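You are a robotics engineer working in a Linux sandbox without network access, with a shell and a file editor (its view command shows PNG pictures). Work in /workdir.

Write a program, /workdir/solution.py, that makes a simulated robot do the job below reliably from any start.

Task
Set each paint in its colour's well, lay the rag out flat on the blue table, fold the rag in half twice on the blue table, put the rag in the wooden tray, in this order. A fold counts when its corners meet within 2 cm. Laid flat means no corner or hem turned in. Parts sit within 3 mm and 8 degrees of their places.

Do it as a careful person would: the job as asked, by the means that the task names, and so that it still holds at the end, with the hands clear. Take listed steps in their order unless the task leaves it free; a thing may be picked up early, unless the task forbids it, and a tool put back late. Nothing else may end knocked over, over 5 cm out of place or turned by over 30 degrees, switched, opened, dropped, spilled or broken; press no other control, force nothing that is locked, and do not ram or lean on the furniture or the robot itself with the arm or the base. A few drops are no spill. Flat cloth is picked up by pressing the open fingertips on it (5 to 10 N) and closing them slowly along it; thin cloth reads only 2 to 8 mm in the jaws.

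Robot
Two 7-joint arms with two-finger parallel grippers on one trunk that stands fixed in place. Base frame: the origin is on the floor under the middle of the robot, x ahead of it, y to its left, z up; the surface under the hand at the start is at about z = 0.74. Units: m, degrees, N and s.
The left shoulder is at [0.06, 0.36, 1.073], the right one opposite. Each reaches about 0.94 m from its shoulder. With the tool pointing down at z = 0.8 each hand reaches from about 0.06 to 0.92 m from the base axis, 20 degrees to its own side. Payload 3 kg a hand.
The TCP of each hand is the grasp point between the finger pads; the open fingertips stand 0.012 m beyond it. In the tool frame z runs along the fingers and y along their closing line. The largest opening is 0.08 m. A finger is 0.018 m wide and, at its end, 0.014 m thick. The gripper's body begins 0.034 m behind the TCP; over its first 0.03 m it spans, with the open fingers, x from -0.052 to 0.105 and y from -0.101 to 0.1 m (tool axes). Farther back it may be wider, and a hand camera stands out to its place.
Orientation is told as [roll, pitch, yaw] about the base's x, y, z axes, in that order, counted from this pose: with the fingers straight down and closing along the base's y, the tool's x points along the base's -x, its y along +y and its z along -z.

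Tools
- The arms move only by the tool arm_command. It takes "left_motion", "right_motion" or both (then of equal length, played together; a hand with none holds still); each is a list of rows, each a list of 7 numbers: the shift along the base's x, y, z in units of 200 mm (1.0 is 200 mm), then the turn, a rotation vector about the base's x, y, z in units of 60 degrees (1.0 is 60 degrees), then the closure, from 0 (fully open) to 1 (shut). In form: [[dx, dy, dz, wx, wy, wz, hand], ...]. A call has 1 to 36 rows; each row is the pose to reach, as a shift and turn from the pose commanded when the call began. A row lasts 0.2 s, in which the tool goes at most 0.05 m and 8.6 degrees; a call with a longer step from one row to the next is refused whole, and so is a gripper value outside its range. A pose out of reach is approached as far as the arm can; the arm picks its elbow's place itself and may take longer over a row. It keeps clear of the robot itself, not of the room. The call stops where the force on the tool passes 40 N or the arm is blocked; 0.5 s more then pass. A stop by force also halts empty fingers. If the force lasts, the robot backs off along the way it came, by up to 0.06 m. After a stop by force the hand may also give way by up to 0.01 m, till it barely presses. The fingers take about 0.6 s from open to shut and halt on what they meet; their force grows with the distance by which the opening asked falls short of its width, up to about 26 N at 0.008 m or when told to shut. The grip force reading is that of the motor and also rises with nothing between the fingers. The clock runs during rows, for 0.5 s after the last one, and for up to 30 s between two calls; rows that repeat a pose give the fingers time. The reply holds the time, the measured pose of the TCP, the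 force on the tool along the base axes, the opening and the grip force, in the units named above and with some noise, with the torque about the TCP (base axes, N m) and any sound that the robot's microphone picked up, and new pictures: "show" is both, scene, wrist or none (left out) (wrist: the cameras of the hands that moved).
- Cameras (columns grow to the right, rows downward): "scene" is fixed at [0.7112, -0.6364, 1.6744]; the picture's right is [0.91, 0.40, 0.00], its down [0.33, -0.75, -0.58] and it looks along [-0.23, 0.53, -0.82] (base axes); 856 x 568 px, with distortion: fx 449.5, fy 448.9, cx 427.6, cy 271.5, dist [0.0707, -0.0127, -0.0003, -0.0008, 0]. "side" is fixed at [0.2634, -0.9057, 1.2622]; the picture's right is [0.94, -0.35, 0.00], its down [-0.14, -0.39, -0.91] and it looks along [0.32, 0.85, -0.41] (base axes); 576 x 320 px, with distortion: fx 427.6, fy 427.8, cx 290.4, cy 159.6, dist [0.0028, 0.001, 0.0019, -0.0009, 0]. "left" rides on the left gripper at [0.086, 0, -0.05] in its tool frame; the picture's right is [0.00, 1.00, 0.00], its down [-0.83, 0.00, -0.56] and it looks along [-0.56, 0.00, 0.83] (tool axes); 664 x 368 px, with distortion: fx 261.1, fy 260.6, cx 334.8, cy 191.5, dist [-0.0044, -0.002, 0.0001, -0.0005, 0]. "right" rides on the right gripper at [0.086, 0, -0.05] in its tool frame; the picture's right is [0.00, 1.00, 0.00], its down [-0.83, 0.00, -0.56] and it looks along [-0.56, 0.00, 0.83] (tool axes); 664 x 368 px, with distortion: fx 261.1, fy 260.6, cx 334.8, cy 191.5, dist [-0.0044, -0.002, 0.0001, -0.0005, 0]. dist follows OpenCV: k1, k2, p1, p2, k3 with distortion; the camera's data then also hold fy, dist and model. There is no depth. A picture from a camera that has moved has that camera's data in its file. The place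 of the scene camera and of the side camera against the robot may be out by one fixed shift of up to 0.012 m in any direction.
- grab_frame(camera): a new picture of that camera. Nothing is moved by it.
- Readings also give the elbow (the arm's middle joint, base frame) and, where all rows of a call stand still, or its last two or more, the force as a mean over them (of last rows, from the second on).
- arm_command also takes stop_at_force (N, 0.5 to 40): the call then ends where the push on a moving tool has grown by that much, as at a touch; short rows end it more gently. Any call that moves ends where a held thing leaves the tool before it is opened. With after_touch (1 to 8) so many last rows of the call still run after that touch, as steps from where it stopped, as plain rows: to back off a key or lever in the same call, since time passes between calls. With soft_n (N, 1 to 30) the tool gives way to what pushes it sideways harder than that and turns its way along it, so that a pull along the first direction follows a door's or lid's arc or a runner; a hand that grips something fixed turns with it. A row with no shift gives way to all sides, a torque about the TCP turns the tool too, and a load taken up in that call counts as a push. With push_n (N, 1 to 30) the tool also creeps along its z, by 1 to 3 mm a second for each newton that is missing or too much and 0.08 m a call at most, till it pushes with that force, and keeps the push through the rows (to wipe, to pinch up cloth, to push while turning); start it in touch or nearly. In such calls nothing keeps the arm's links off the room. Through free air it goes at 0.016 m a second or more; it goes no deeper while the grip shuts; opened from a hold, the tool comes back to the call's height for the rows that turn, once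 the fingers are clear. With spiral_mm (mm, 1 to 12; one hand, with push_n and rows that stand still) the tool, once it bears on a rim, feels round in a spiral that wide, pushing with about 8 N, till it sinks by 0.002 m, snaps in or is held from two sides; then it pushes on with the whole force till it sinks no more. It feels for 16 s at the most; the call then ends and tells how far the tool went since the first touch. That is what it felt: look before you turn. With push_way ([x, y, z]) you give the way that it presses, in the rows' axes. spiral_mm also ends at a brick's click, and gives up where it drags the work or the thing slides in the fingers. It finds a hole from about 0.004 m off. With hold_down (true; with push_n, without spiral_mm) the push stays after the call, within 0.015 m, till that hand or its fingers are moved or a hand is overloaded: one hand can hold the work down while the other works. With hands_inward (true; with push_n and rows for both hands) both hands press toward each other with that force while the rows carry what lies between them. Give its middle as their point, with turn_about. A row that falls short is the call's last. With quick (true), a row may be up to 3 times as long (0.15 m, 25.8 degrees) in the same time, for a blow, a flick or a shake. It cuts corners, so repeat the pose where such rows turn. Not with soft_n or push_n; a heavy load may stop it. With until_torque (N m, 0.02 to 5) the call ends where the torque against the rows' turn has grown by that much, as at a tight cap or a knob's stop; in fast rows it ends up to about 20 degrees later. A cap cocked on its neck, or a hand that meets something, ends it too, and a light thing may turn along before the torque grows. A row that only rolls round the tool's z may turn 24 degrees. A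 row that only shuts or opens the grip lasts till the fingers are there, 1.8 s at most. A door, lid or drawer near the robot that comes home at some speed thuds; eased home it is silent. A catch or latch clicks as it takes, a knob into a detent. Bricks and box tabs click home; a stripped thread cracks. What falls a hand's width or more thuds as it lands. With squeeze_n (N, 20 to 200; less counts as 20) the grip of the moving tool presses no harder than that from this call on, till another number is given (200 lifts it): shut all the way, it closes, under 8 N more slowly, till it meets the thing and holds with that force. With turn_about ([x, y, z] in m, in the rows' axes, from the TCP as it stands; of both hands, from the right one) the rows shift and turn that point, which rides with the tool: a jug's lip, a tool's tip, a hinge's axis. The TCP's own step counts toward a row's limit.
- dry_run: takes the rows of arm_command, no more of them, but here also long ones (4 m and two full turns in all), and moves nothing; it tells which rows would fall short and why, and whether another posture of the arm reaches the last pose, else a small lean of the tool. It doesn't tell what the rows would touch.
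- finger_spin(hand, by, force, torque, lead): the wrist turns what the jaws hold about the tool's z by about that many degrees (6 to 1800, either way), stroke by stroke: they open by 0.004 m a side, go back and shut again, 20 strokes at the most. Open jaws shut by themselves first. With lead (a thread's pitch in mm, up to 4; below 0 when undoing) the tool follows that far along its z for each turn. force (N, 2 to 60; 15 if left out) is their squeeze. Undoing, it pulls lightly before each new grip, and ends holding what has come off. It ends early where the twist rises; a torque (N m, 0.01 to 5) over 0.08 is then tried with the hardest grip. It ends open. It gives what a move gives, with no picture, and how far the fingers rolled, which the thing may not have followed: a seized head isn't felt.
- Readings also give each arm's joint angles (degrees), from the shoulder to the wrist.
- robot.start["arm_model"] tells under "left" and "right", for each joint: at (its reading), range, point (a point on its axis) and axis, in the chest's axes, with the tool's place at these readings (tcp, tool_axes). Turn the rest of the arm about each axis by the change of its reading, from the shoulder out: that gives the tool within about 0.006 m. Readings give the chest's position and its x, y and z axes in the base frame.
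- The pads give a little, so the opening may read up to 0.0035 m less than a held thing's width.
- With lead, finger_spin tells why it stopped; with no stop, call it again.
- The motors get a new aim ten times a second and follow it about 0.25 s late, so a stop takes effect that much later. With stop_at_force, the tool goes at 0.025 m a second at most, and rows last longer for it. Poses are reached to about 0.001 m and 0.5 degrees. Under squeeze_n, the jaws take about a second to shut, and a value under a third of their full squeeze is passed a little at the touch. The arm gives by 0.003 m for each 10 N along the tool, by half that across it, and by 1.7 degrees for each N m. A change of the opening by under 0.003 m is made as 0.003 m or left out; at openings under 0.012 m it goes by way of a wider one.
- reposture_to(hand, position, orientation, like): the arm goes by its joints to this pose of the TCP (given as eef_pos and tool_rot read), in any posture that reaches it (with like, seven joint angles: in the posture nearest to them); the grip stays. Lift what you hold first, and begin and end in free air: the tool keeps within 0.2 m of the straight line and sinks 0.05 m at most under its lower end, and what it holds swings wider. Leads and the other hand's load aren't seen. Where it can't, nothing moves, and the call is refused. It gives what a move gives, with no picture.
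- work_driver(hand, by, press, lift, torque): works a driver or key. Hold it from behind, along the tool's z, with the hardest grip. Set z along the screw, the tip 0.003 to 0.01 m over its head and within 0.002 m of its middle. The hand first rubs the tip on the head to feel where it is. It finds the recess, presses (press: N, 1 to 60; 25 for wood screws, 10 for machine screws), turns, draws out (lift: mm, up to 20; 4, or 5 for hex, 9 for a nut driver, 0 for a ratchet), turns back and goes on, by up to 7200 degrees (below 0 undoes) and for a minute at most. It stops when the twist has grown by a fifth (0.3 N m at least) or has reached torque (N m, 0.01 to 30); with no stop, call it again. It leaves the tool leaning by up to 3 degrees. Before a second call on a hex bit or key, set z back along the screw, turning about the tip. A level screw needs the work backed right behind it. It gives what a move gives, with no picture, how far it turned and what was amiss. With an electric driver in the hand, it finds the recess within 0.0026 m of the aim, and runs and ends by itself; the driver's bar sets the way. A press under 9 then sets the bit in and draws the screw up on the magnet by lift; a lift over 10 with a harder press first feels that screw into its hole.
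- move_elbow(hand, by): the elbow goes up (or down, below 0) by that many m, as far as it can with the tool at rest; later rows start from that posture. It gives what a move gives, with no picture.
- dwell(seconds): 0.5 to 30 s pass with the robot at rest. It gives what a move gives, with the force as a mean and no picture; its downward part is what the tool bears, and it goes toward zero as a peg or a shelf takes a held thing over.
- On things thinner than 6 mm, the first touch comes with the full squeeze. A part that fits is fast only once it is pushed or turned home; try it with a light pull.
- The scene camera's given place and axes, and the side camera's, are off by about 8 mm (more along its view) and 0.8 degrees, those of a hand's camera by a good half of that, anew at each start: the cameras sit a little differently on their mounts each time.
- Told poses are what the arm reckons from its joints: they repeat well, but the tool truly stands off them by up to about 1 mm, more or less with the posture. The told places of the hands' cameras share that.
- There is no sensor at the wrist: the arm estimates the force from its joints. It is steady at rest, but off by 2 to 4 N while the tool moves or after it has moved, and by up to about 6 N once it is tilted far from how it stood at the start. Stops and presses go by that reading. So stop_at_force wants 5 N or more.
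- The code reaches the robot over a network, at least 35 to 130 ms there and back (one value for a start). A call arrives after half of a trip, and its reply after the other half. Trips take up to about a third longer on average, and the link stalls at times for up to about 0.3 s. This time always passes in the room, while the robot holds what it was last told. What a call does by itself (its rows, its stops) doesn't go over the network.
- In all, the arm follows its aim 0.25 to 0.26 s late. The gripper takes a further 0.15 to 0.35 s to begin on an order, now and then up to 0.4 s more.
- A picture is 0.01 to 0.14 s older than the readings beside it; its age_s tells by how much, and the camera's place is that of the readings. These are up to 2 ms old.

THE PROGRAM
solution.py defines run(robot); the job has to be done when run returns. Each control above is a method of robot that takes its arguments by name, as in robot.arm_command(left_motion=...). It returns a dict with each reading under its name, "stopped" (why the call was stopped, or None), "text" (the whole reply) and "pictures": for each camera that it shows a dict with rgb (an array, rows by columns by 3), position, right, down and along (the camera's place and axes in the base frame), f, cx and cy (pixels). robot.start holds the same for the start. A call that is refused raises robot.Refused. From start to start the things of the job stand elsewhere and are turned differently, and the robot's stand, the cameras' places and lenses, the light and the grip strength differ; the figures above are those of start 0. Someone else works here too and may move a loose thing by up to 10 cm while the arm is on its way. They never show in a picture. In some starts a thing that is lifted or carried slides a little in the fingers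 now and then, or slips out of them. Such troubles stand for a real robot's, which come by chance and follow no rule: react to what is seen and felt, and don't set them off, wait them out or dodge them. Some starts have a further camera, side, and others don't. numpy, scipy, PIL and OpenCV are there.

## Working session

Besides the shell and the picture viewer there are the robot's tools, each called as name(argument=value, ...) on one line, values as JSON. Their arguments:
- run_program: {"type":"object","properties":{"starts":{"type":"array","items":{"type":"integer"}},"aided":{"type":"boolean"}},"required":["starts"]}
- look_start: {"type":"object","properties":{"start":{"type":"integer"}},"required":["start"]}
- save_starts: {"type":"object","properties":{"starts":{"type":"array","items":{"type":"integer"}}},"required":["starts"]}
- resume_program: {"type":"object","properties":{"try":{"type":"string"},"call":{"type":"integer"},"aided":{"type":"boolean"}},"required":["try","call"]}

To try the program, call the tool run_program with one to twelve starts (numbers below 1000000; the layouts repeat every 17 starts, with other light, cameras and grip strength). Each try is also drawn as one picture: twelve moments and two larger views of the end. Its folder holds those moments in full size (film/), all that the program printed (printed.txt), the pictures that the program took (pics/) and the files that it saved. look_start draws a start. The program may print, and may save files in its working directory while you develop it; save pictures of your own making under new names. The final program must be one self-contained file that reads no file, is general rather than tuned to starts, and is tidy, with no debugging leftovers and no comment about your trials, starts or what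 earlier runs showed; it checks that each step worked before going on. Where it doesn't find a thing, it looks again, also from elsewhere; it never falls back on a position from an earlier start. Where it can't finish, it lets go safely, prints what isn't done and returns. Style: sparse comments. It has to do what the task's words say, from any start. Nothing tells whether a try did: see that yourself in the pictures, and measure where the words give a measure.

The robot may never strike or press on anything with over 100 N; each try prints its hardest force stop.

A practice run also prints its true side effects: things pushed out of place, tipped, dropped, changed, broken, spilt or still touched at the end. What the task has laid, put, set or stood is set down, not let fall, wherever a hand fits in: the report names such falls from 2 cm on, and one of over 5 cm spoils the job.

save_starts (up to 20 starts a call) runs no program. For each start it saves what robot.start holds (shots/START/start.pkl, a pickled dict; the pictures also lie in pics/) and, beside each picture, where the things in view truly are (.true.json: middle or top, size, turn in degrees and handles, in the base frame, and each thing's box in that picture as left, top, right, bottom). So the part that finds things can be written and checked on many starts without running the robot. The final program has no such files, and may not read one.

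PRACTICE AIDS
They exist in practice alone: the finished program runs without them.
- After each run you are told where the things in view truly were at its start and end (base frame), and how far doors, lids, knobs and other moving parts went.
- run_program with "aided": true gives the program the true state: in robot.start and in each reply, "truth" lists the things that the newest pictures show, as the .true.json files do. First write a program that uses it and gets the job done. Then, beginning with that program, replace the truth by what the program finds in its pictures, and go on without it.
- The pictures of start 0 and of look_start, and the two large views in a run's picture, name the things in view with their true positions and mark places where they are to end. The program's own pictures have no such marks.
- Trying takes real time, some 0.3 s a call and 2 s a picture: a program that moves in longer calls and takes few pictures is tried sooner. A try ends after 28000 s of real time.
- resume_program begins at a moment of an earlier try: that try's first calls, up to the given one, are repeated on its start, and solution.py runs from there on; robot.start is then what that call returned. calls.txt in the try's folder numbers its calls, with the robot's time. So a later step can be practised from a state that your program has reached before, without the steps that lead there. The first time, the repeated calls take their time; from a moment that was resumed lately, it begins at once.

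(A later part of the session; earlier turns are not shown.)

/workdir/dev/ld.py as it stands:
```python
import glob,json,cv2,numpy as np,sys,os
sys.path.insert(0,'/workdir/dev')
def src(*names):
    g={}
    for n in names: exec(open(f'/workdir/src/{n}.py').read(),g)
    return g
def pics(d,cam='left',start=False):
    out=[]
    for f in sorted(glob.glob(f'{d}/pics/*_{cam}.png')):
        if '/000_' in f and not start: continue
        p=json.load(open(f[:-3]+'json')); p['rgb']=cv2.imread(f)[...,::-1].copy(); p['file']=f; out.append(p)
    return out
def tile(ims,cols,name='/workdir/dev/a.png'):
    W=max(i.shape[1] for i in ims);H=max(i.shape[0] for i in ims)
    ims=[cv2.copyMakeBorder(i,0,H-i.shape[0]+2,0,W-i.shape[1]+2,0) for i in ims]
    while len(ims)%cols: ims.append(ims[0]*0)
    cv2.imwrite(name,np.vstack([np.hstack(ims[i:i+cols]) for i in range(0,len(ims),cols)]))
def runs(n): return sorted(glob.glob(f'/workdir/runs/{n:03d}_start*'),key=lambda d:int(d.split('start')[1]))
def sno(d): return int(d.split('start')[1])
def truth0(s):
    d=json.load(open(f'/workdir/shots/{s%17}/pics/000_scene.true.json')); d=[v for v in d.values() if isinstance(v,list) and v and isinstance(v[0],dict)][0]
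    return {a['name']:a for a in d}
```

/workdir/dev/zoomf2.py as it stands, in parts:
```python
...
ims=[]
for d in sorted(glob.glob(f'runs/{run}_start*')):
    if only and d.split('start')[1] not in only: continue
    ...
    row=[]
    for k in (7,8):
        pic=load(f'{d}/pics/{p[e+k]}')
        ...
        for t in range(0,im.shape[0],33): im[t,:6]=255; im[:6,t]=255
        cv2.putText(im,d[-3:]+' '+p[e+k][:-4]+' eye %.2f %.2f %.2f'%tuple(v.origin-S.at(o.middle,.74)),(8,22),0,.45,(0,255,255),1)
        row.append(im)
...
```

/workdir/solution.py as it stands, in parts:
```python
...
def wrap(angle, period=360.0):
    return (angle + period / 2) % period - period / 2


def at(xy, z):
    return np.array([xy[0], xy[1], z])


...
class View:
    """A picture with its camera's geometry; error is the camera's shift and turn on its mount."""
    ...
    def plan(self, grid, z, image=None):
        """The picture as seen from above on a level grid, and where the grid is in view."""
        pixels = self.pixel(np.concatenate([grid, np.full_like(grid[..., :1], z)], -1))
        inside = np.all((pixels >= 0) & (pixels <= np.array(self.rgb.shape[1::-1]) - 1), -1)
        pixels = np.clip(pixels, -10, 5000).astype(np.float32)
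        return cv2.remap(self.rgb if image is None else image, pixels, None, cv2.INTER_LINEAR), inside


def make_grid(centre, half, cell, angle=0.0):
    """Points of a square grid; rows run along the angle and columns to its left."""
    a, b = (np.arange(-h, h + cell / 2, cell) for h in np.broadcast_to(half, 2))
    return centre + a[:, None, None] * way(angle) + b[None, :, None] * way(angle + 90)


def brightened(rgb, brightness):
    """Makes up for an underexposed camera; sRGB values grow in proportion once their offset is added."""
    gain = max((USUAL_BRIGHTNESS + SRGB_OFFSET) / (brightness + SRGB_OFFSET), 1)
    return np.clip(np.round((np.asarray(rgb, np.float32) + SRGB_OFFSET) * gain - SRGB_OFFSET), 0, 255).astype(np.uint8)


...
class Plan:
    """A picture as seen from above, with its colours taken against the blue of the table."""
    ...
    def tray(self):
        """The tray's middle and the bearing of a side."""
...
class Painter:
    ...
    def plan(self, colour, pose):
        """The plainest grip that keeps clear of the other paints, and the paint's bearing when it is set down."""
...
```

View /workdir/dev/a.png

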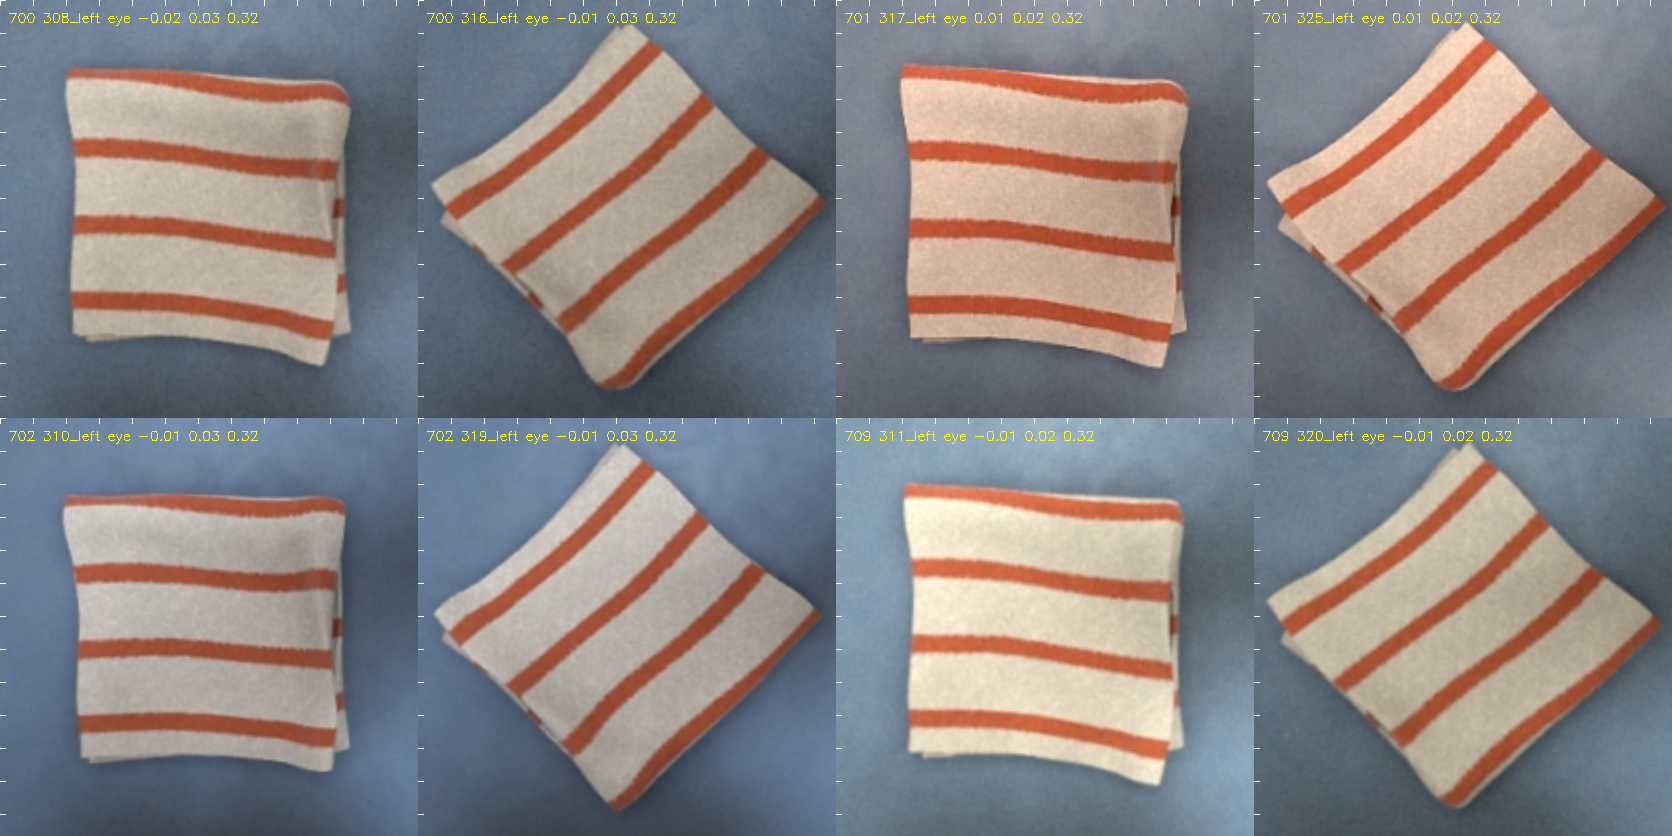

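```bash
cd /workdir && sed -i 's/for k in (7,8):/for k in (7,):/' dev/zoomf2.py && python dev/zoomf2.py 084 703 704 705 706 707 708 710 711; cp dev/a.png dev/b.png; ls runs/083_start*/t_second* | head -8; cd dev; python res.py 083; python res.py 082
```

```text
runs/083_start550/t_second_fold1.png
runs/083_start550/t_second_fold2.png
runs/083_start550/t_second_fold3.png
runs/083_start597/t_second_fold1.png
runs/083_start597/t_second_fold2.png
runs/083_start597/t_second_fold3.png
runs/083_start598/t_second_fold1.png
runs/083_start598/t_second_fold2.png
550 e246 s18 F1 -4,0,4 1,1,2 s18 | F2 0,2,1 -4,-3,4 -6,-3,6 =9 s42 | T 1,2,1 -2,-4,4 -4,-7,6 =12 t595/1096
597 e496 s42 F1 2,2,7 6,0,1 s42 | F2 2,-3,5 4,-1,6 -3,3,6 =8 s42 | T 7,0,2 3,0,4 -4,-4,6 =13 t590/1080
598 e445 s42 F1 -1,1,1 0,0,2 s42 | F2 1,1,1 5,0,4 1,0,6 =6 s42 | T 0,1,2 -2,4,4 -4,0,6 =7 t622/1055
601 e245 s19 F1 -6,1,7 -3,3,2 s18 | F2 1,6,1 0,0,5 -1,-3,8 =11 s42 | T 0,7,1 -1,1,4 -1,-1,8 =11 t583/1058
602 e346 s42 F1 -2,4,0 2,4,1 s42 | F2 5,1,1 7,-1,4 6,1,6 =8 s42 | T 1,2,2 0,2,4 0,0,6 =6 t577/1021
603 e345 s42 F1 0,2,6 1,4,1 s42 | F2 3,0,4 0,2,6 -1,2,8 =8 s42 | T 4,1,4 -2,0,6 -3,-3,7 =9 t589/1037
604 e393 s42 F1 3,3,7 3,2,1 s42 | F2 5,-3,5 4,-1,6 1,0,7 =7 s42 | T 6,0,5 0,-3,10 -2,-7,11 =13 t592/1058
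605 e345 s42 F1 2,3,7 4,4,1 s42 | F2 5,-1,5 8,3,5 7,5,7 =11 s42 | T 4,0,2 0,8,5 -4,8,6 =12 t561/1007
607 e445 s42 F1 -7,8,7 0,6,2 s42 | F2 9,6,2 -3,1,4 -2,-1,6 =13 s42 | T 3,10,3 -4,-4,4 -2,-4,6 =16 t559/1002
610 {STOP row 14 (left hand): the held thing left the tool; the commanded pose is now the measu} e395 s42 F1 -1,-1,8 -4,0,2 s42 | F2 1,1,5 1,5,6 -2,0,7 =7 s42 | T 2,1,4 -3,3,5 -2,-4,7 =8 t612/1074
613 e295 s30 F1 -5,3,4 -5,2,2 s30 | F2 3,5,4 -1,10,5 -4,2,7 =11 s30 | T 0,7,5 -7,4,5 -5,-2,7 =11 t581/1046
618 e246 s18 F1 -3,3,4 4,5,1 s18 | F2 5,3,2 7,6,4 5,8,5 =10 s42 | T 2,4,5 -2,14,4 -5,12,6 =15 t601/1119
531 e446 s42 F1 -5,4,7 1,3,1 s42 | F2 5,5,6 0,-2,7 -1,-2,9 =9 s42 | T 1,9,5 -2,0,7 -2,-1,8 =12 t456/942
532 e446 s42 F1 -1,4,7 -1,4,2 s42 | F2 5,0,5 -2,-1,6 -2,-3,8 =8 s42 | T 3,3,5 -4,0,6 -3,-3,8 =10 t441/925
538 e345 s42 F1 -4,2,6 0,3,2 s42 | F2 4,4,1 -3,-1,5 -4,-3,7 =12 s42 | T 0,5,1 -2,-5,5 -2,-9,7 =16 t442/936
544 e345 s42 F1 -3,3,1 0,5,2 s42 | F2 3,2,1 -1,-1,4 -1,-1,7 =7 s42 | T 3,2,2 0,-2,5 -1,-5,6 =10 t446/927
545 e295 s30 F1 -2,3,5 1,6,2 s30 | F2 3,2,4 -4,0,5 -5,0,6 =8 s30 | T 4,3,4 -2,-6,5 -2,-7,7 =13 t458/987
546 e496 s42 F1 7,5,6 7,2,0 s42 | F2 5,-8,5 16,-3,4 10,0,7 =16 s42 | T 11,-2,4 14,4,4 5,-1,6 =15 t447/964
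550 e245 s18 F1 -3,-2,6 1,3,1 s18 | F2 1,2,1 -2,-4,5 -4,-5,8 =11 !! TROUBLE the rag is too bunched up for two hands t529/1066
562 e295 s30 F1 -3,3,5 -1,4,2 s30 | F2 4,4,4 -3,4,5 -3,2,7 =7 s30 | T 4,6,5 -4,0,4 -2,-1,6 =11 t468/999
567 e246 s18 F1 -6,3,6 5,5,1 s18 | F2 7,5,1 7,1,4 -1,1,5 =9 s42 | T 4,7,1 1,2,4 -3,-3,5 =14 t458/998
579 e295 s30 F1 -1,0,7 -2,1,2 s30 | F2 2,1,6 -2,2,6 -5,-1,8 =9 s30 | T 3,2,3 -3,-4,6 -2,-8,7 =13 t457/958
584 e245 s18 F1 2,2,4 3,2,1 s17 | F2 5,-2,2 8,-5,5 1,-5,6 =10 s42 | T 8,1,2 11,-1,5 2,-7,6 =12 t453/989
596 e295 s30 F1 4,0,6 -2,0,2 s30 | F2 1,-5,4 7,1,5 2,-2,7 =8 s30 | T 9,0,3 3,4,4 1,-1,5 =10 t451/948
```

View /workdir/dev/b.png

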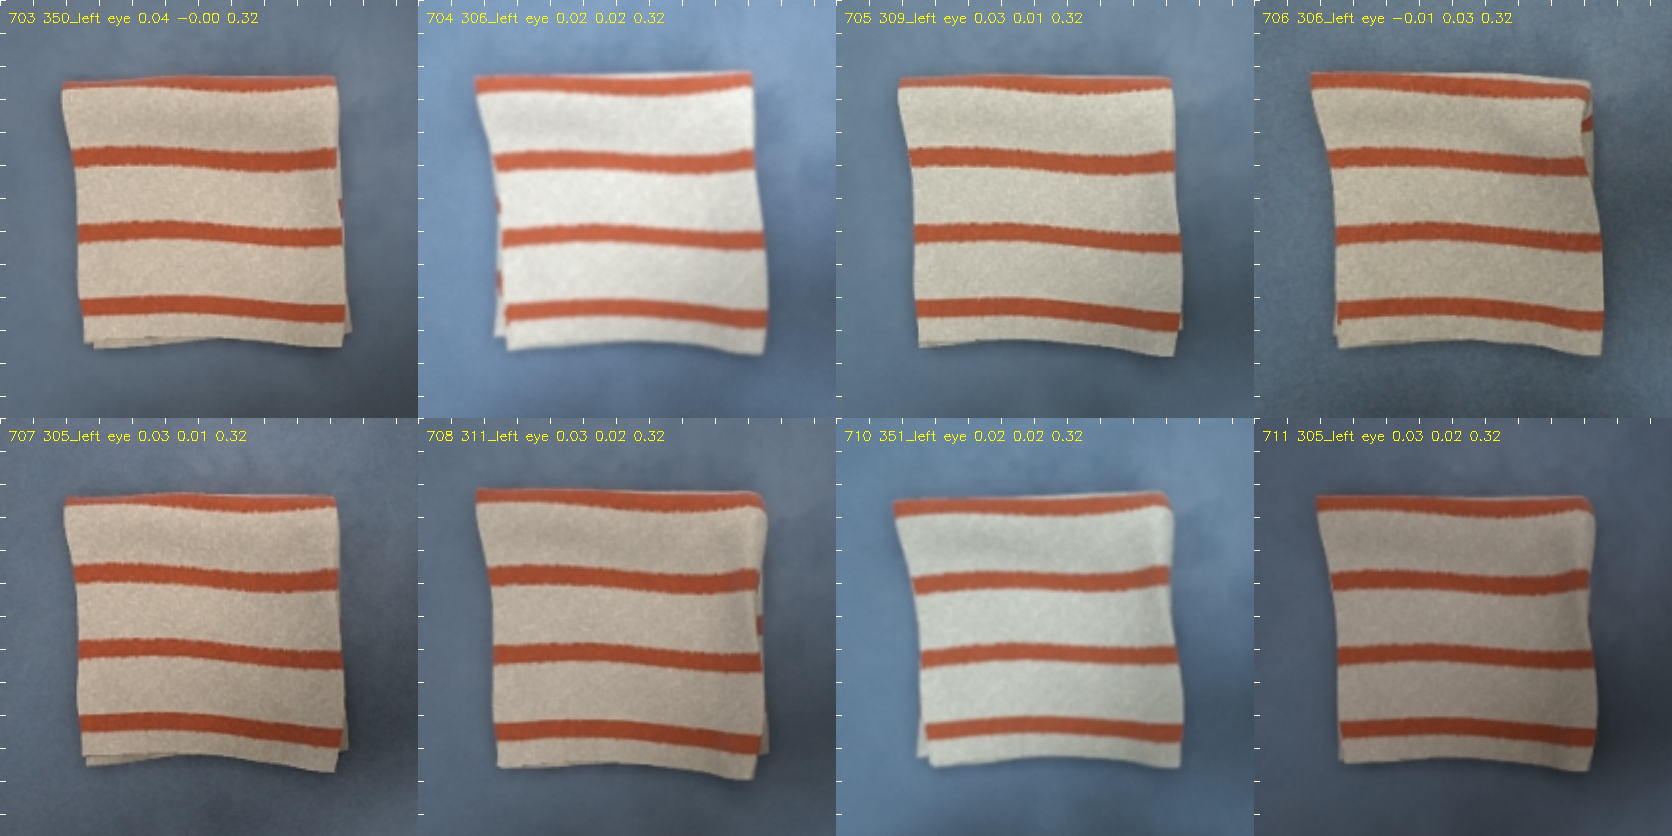

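```bash
cd /workdir && ls runs/083_start598 | grep -v truth | tr '\n' ' '; grep -n "second_fold" runs/083_start598/log.txt | head; python - <<'E'
import cv2,numpy as np
rows=[]
for s in (598,597,602,618):
    rows.append(np.hstack([cv2.imread(f'/workdir/runs/083_start{s}/t_{n}.png') for n in ('first_fold2','second_fold1','second_fold2','second_fold3')]))
cv2.imwrite('/workdir/dev/a.png',np.vstack(rows))
E
```

```text
calls.txt film film.png log.txt pics printed.txt solution.py t_draw_on_table1.png t_first_fold1.png t_first_fold2.png t_lay_flat1.png t_lay_flat2.png t_lay_flat3.png t_second_fold1.png t_second_fold2.png t_second_fold3.png t_spread1.png t_spread2.png t_spread3.png t_take_square1.png t_take_square2.png t_tray1.png v_scoop1_l.png v_scoop1_r.png v_scoop2_l.png v_scoop2_r.png v_scoop3_l.png v_scoop3_r.png v_scoop4_l.png v_scoop4_r.png v_scoop5_r.png v_scoop6_r.png 616:>> second_fold from fold_and_stow
628:>> look from second_fold
634:SEE second_fold1 u [ 25  37 357 351] v [ 76 -79 -72  85] size [331 169] angle 1.6 area 0.499
635:UV second_fold1 u [355  37  37 354] v [-71 -79 -79 -72] z [2 3 1 1] max 318 top 17 open 0.53
647:>> look from second_fold
653:SEE second_fold2 u [  2   2 302 297] v [ 83 -82 -76  81] size [301 170] angle 0.0 area 0.463
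654:UV second_fold2 u [301 -20 -17 300] v [-75 -76 -76 -75] z [ 2 -3 -9  1] max 321 top 17 open 0.52
655:>> scoop from second_fold
685:N shut_second_fold1 True 0.0027 0.0027
687:UV shut_second_fold1 u [301  -8  -6 300] v [-75 -71 -71 -75] z [ 2 33 30  1] max 310 top 36 open 0.5
```

View /workdir/dev/a.png

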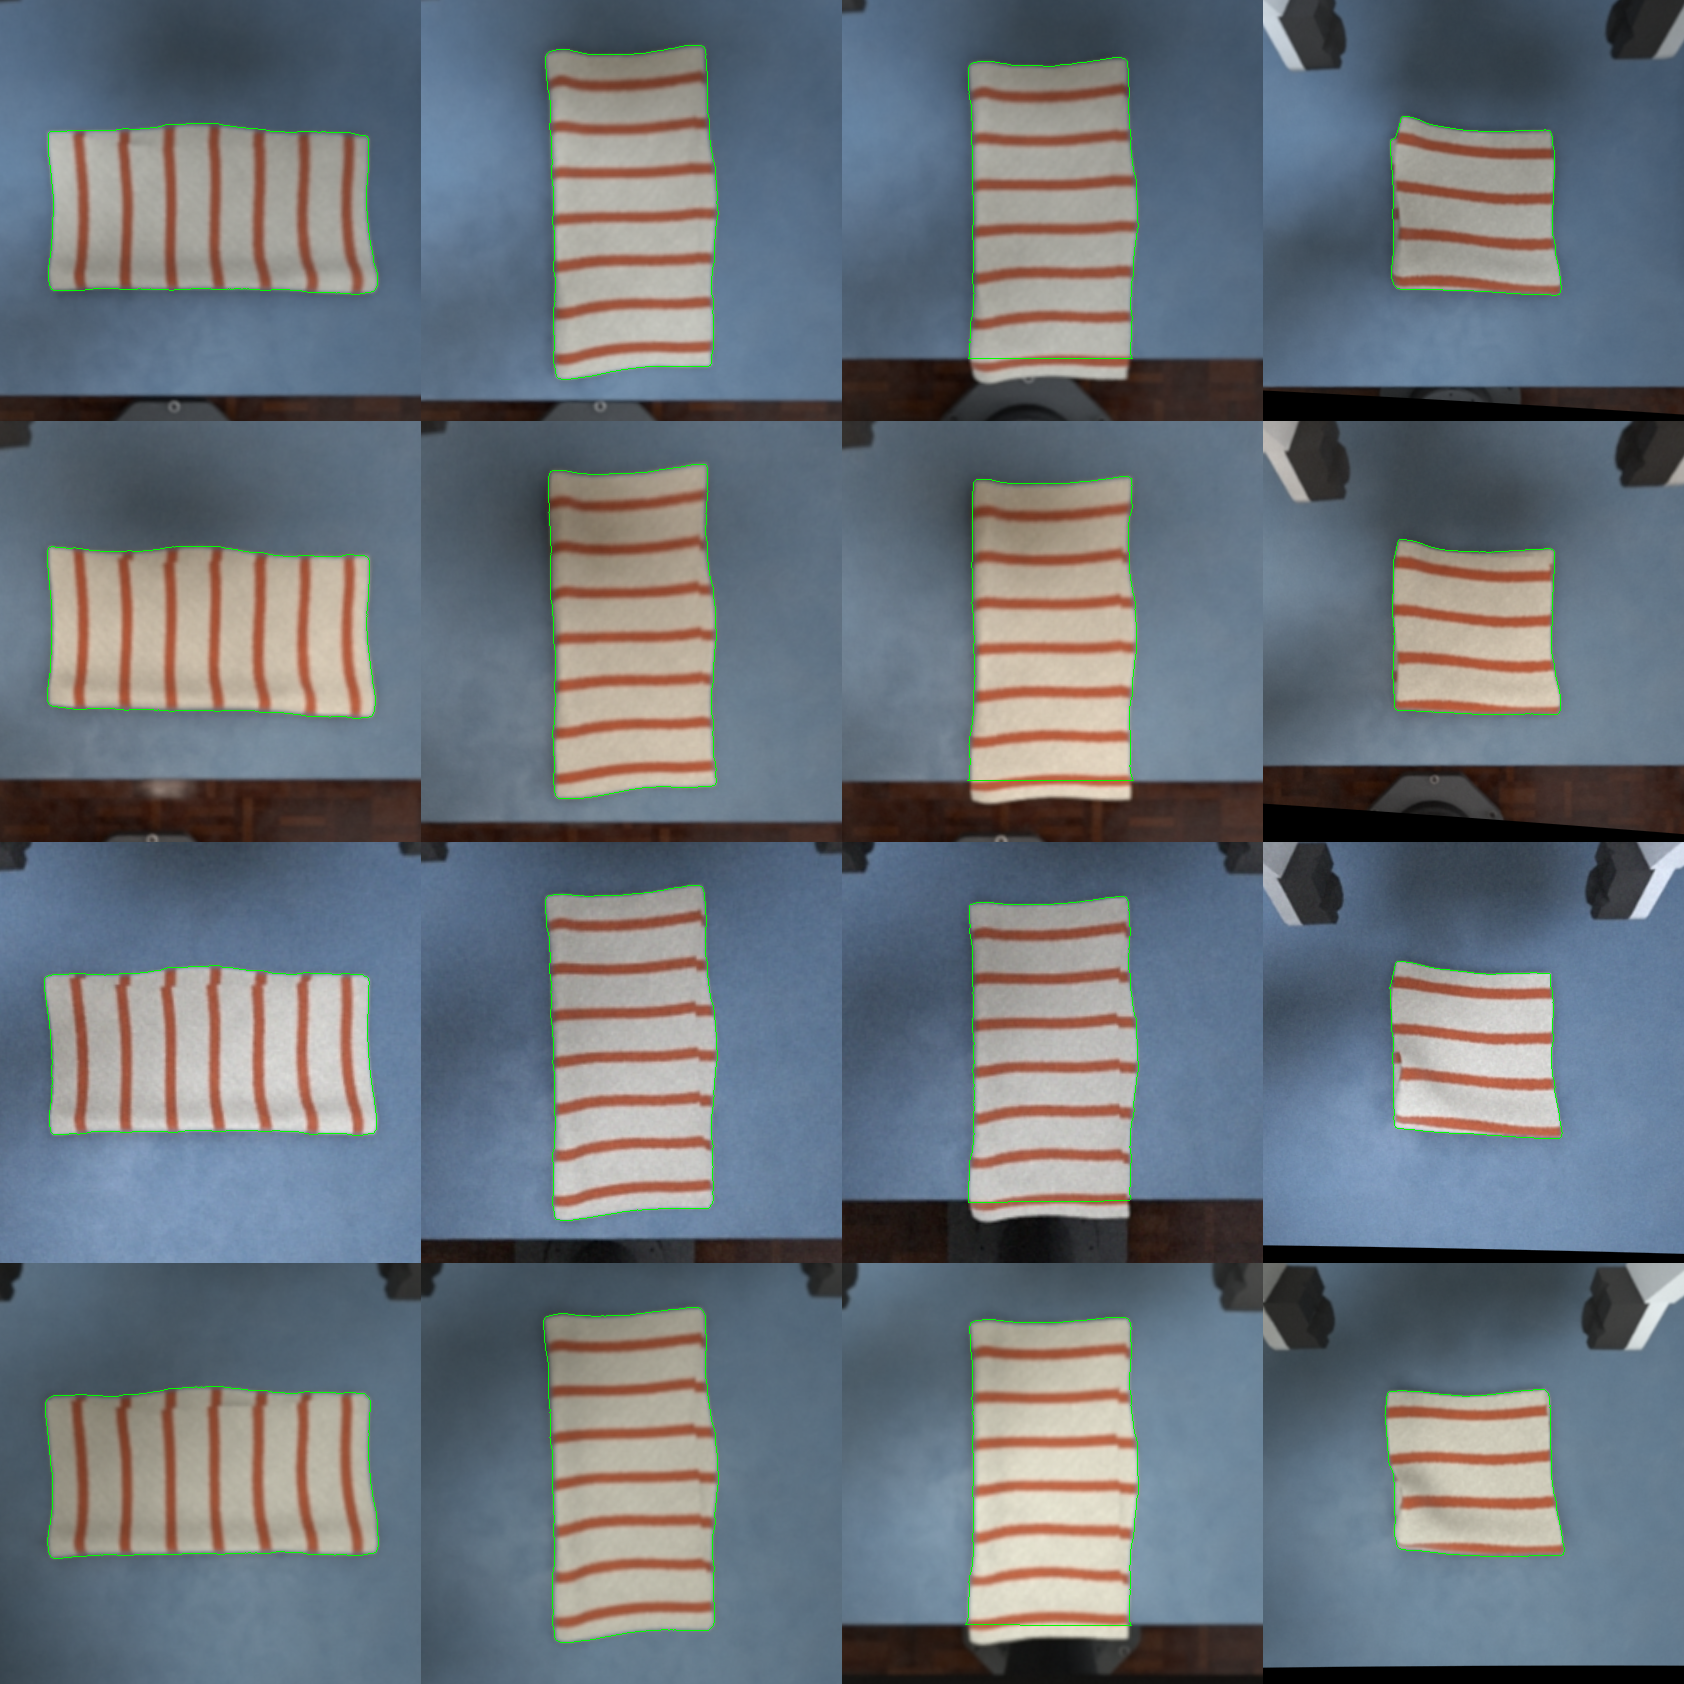

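```bash
cd /workdir && cat > dev/zoomtray.py <<'E'
import sys,glob,os,re,cv2,json,numpy as np
import importlib.util
spec=importlib.util.spec_from_file_location('sol','/workdir/runs/084_start700/solution.py'); S=importlib.util.module_from_spec(spec); spec.loader.exec_module(S)
run=sys.argv[1]; only=sys.argv[2:]
def load(f):
    j=json.load(open(f[:-4]+'.json')); j['rgb']=cv2.imread(f)[...,::-1].copy(); return j
ims=[]
for d in sorted(glob.glob(f'runs/{run}_start*')):
    if only and d.split('start')[1] not in only: continue
    p=sorted(glob.glob(d+'/pics/*right.png'))[-1]
    pic=load(p); pic['rgb']=S.brightened(pic['rgb'],np.median(cv2.imread(d+'/pics/000_right.png')))
    v=S.View(pic); m,a=S.Plan(v,0.77).tray(); a=S.wrap(a,90)
    g=S.make_grid(m,0.125,0.0006,a)
    im=v.plan(g,0.752)[0][...,::-1].copy()
    for t in range(0,im.shape[0],33): im[t,:6]=255; im[:6,t]=255
    cv2.putText(im,d[-3:]+' eye %.2f %.2f %.2f'%tuple(v.origin-S.at(m,.74)),(8,22),0,.45,(0,255,255),1)
    ims.append(im)
while len(ims)%4: ims.append(ims[0]*0)
cv2.imwrite('dev/a.png',np.vstack([np.hstack(ims[i:i+4]) for i in range(0,len(ims),4)]))
E
python dev/zoomtray.py 084; sed -n '/def turn_over/,/def measures/p;/def second_fold/,/def pick_brink/p' src/cloth.py; sed -n 688,730p runs/083_start598/log.txt
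```

```text
    def turn_over(self, overhangs, allowance, pitch, swing):
        """Lays the held hem on the far one; each hand with an overhang watches the far corner on its side."""
        rig = self.rig
        near = {h: self.rag.corner(135 * SIDE[h]) for h in overhangs}
        far = {h: self.rag.corner(45 * SIDE[h]) for h in overhangs}
        tips = {h: rig.place(h) + FINGERTIP * rig.axes(h)[:, 2] for h in HANDS}
        grips = {h: tip[1] for h, tip in tips.items()}
        # A grip that ended higher or farther out has less of the hem in the jaws.
        held = {h: overhangs[h] + (tips[h][::2] - [self.edge, 0] - GRIP_SPOT) @ [1, -1] for h in overhangs}
        # A far hem that is out of reach is towed nearer by the held one.
        tow = np.clip(far['right'][0] - max(0.69, self.edge + 0.205), 0, 0.12)
        far = {h: corner - [0.8 * tow, 0] for h, corner in far.items()}

        def carry(xs, y, stations, step=0.02):
            poses = [{h: by_tip([xs.get(h, xs['right']) + x, grips[h] + y, TABLE_Z + z], closing(h, 0, pitch, lean))
                      for h in HANDS} for x, z, lean in stations]
            return self.follow(poses, step=step, rest=1) and rig.holds(HANDS)

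        def target():
            return {h: far[h][0] - held[h] + allowance[0] for h in far}, allowance[1] + np.mean([far[h][1] - near[h][1] for h in far])
        if (carry({'right': self.edge}, 0, ((0.012 - 0.4 * tow, 0.052, 40), (0.06 - tow, 0.105, 22)))
                and carry(*target(), ((-0.176, 0.115, 10), (-0.116, 0.12, 0), (-0.061, 0.088, -18), (-0.034, 0.06, -swing)))):
            far = {h: self.far_corner(h, rig.view(h), corner) for h, corner in far.items()}
            log('N far', [I(c - [self.edge, 0]) for c in far.values()], I(list(overhangs.values())))
            self.rag.middle = far['right'] + [-0.08, (grips['left'] - grips['right']) / 2 + 0.02]
            if carry(*target(), ((-0.01, 0.036, -swing),), 0.012):
                rig.grip(HANDS, 0.04, count=2, rest=1)
                rig.shift(HANDS, [0.018, 0, 0.005], step=0.01)
                rig.shift(HANDS, [0, 0, 0.07], step=0.02)
                return True
        carry({'right': self.edge}, 0, ((0.06, 0.105, 22), (0.005, 0.025, 30)))
        rig.clear_away()
        return False

    def measures(self, width, length):
    def second_fold(self):
        """Turns the strip end on, with its hems to the right, and folds it like the whole rag."""
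        angle, middle = self.rag.heading(90), np.array([max(self.edge + 0.19, 0.5), self.lane])
        self.push(self.rag.middle, middle, facing(angle - 90), OPEN, -angle)
        for least_gap in (0.0022, 0.0022, 0.001):
            angle = self.look(middle).heading(0)
            if not self.measures(RAG_SIZE / 2, RAG_SIZE):
                break
            corners = self.rag.corners(angle)
            lengths, end = np.linalg.norm(corners[[3, 2]] - corners[:2], axis=1), corners[:2].mean(0)
            self.push(end + 0.06 * way(angle), np.array([self.edge - self.overhang + 0.06, self.lane]), facing(angle), OPEN, -angle)
            y = self.look([self.edge + 0.14, self.lane]).corner(-135)[1]
            left, right = self.overhangs(lengths)
            spots = {'left': (self.edge, y + 0.135), 'right': (self.edge, y + 0.015)}
            if (abs(right - self.overhang) < 0.012
                    and self.scoop(spots, {'left': 0.7 * left + 0.3 * right, 'right': right}, 0.006, least_gap, -12)
                    and self.turn_over({'right': right}, self.allowances[1], -12, 24)):
                self.look(height=0.32)
                return self.measures(RAG_SIZE / 2, RAG_SIZE / 2)
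            spot = self.look().middle + [0.07, 0]
            self.push(spot, spot + [0.045, 0], facing(0), OPEN)
        return False

    def pick_brink(self):
>> turn_over from second_fold
#295 t=504.6 (12s) 7 
    l [0.4429, 0.0556, 0.8562] [22.7, -11.2, -94.6] F=[0.8, -1.1, 0.1] gap=0.0027 gf=25.2 q=[28, 15, -1, 140, -94, -1, 30]
    r [0.4433, -0.0692, 0.8565] [-22.2, -11.1, 94.9] F=[2.2, -2.6, -0.1] gap=0.0027 gf=23.1 q=[32, 14, -6, 141, -95, -3, 30]
#296 t=508.5 (20s) 16 
    l [0.6523, 0.0552, 0.8104] [-24.1, -11.0, -85.3] F=[0.5, -1.0, -0.1] gap=0.0027 gf=24.8 q=[-7, 59, 40, 81, -14, 67, -58]
    r [0.653, -0.0681, 0.8096] [24.1, -11.0, 85.1] F=[1.5, -3.7, -1.0] gap=0.0027 gf=22.9 q=[-8, 57, 38, 82, -13, 67, -59]
#297 pic right
N far [array([255, -80])] [18]
#298 t=510.2 (8s) 4 
    l [0.6759, 0.0519, 0.7863] [-24.9, -10.9, -84.6] F=[0.4, -0.5, 0.4] gap=0.0027 gf=25.6 q=[-3, 65, 38, 70, -15, 71, -59]
    r [0.6748, -0.0728, 0.7868] [24.4, -10.7, 85.0] F=[1.1, -3.7, 0.1] gap=0.0027 gf=22.9 q=[-5, 63, 37, 74, -14, 70, -61]
#299 t=512.0 (6s) 3 
    l [0.6759, 0.0519, 0.7864] [-24.8, -10.9, -84.6] F=[0.3, -0.6, 0.4] gap=0.0399 gf=0.1 q=[-3, 65, 38, 70, -15, 71, -59]
    r [0.6749, -0.0729, 0.7869] [24.7, -11.1, 84.9] F=[2.5, -1.4, 0.1] gap=0.0397 gf=0.0 q=[-5, 63, 37, 74, -14, 70, -61]
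#300 t=512.9 (3s) 2 
    l [0.6936, 0.0522, 0.7914] [-24.9, -10.9, -84.6] F=[0.3, -0.3, -0.2] gap=0.0399 gf=0.0 q=[-1, 68, 37, 63, -15, 75, -60]
    r [0.6928, -0.073, 0.7927] [24.8, -11.1, 85.0] F=[0.3, -3.1, 0.6] gap=0.0397 gf=0.1 q=[-3, 66, 36, 66, -14, 74, -62]
#301 t=514.3 (3s) 4 
    l [0.694, 0.0526, 0.8607] [-24.8, -10.9, -84.6] F=[1.3, -0.9, -1.0] gap=0.0399 gf=0.0 q=[-2, 62, 39, 65, -13, 79, -58]
    r [0.6933, -0.0728, 0.8618] [24.8, -11.0, 84.9] F=[1.9, -2.6, -1.9] gap=0.0397 gf=0.2 q=[-4, 59, 38, 68, -12, 78, -60]
N turn_over True
>> look from second_fold
#302 t=517.2 (2s) 11 
    r [0.4496, -0.4195, 1.0005] [0.1, 0.2, 59.7] F=[3.3, -0.5, -0.1] gap=0.0397 gf=0.1 q=[-44, -26, 36, 152, 19, 52, -83]
#303 t=520.4 (3s) 13 
    l [0.6653, 0.0198, 0.9776] [-5.6, 26.0, -3.0] F=[1.6, -0.3, -0.7] gap=0.0798 gf=0.0 q=[12, 52, 23, 55, -1, 96, 29]
#304 pic left
SEE second_fold3 u [103  95 260 274] v [ 75 -91 -81  68] size [179 171] angle 0.0 area 0.259
UV second_fold3 u [255 259 255 254] v [-79 -80 -80 -80] z [2 5 7 1] max 6 top 30 open 0.27
N second_fold True
>> take_square from fold_and_stow
#305 t=523.6 (3s) 12 
    l [0.4502, 0.4202, 0.9993] [0.1, 0.2, -59.7] F=[1.3, -1.3, -0.8] gap=0.0798 gf=0.1 q=[-18, -21, 9, 152, 4, 49, -72]
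#306 t=527.0 (3s) 14 
    r [0.6246, -0.004, 0.7851] [-0.1, 0.1, 135.1] F=[2.2, -0.7, -2.8] gap=0.0697 gf=0.1 q=[-1, 53, 38, 96, -42, 46, -79]
#307 t=529.1 (4s) 1 stop_at_force=6
    r [0.6248, -0.0042, 0.7566] [-0.1, 0.1, 135.1] F=[2.8, -3.5, -0.1] gap=0.0697 gf=0.3 q=[1, 56, 36, 94, -44, 45, -78]
    STOP stopped in row 1 (right hand): the force on the tool changed by as much as was asked; the commanded pose now lies on the row's line, as far along as the tool got
#308 t=533.2 (20s) 18 push_n=4 push_way=[0, 0, -1]
    r [0.5967, -0.0503, 0.7562] [0.1, -0.3, -0.2] F=[3.3, -1.8, 4.4] gap=0.0697 gf=0.0 q=[18, 42, 11, 109, -15, 30, 40]
#309 t=534.6 (3s) 4 
    r [0.5954, -0.0507, 0.8139] [0.1, -0.2, -0.2] F=[2.8, 0.1, -0.6] gap=0.0697 gf=0.1 q=[17, 35, 13, 112, -13, 35, 39]
```

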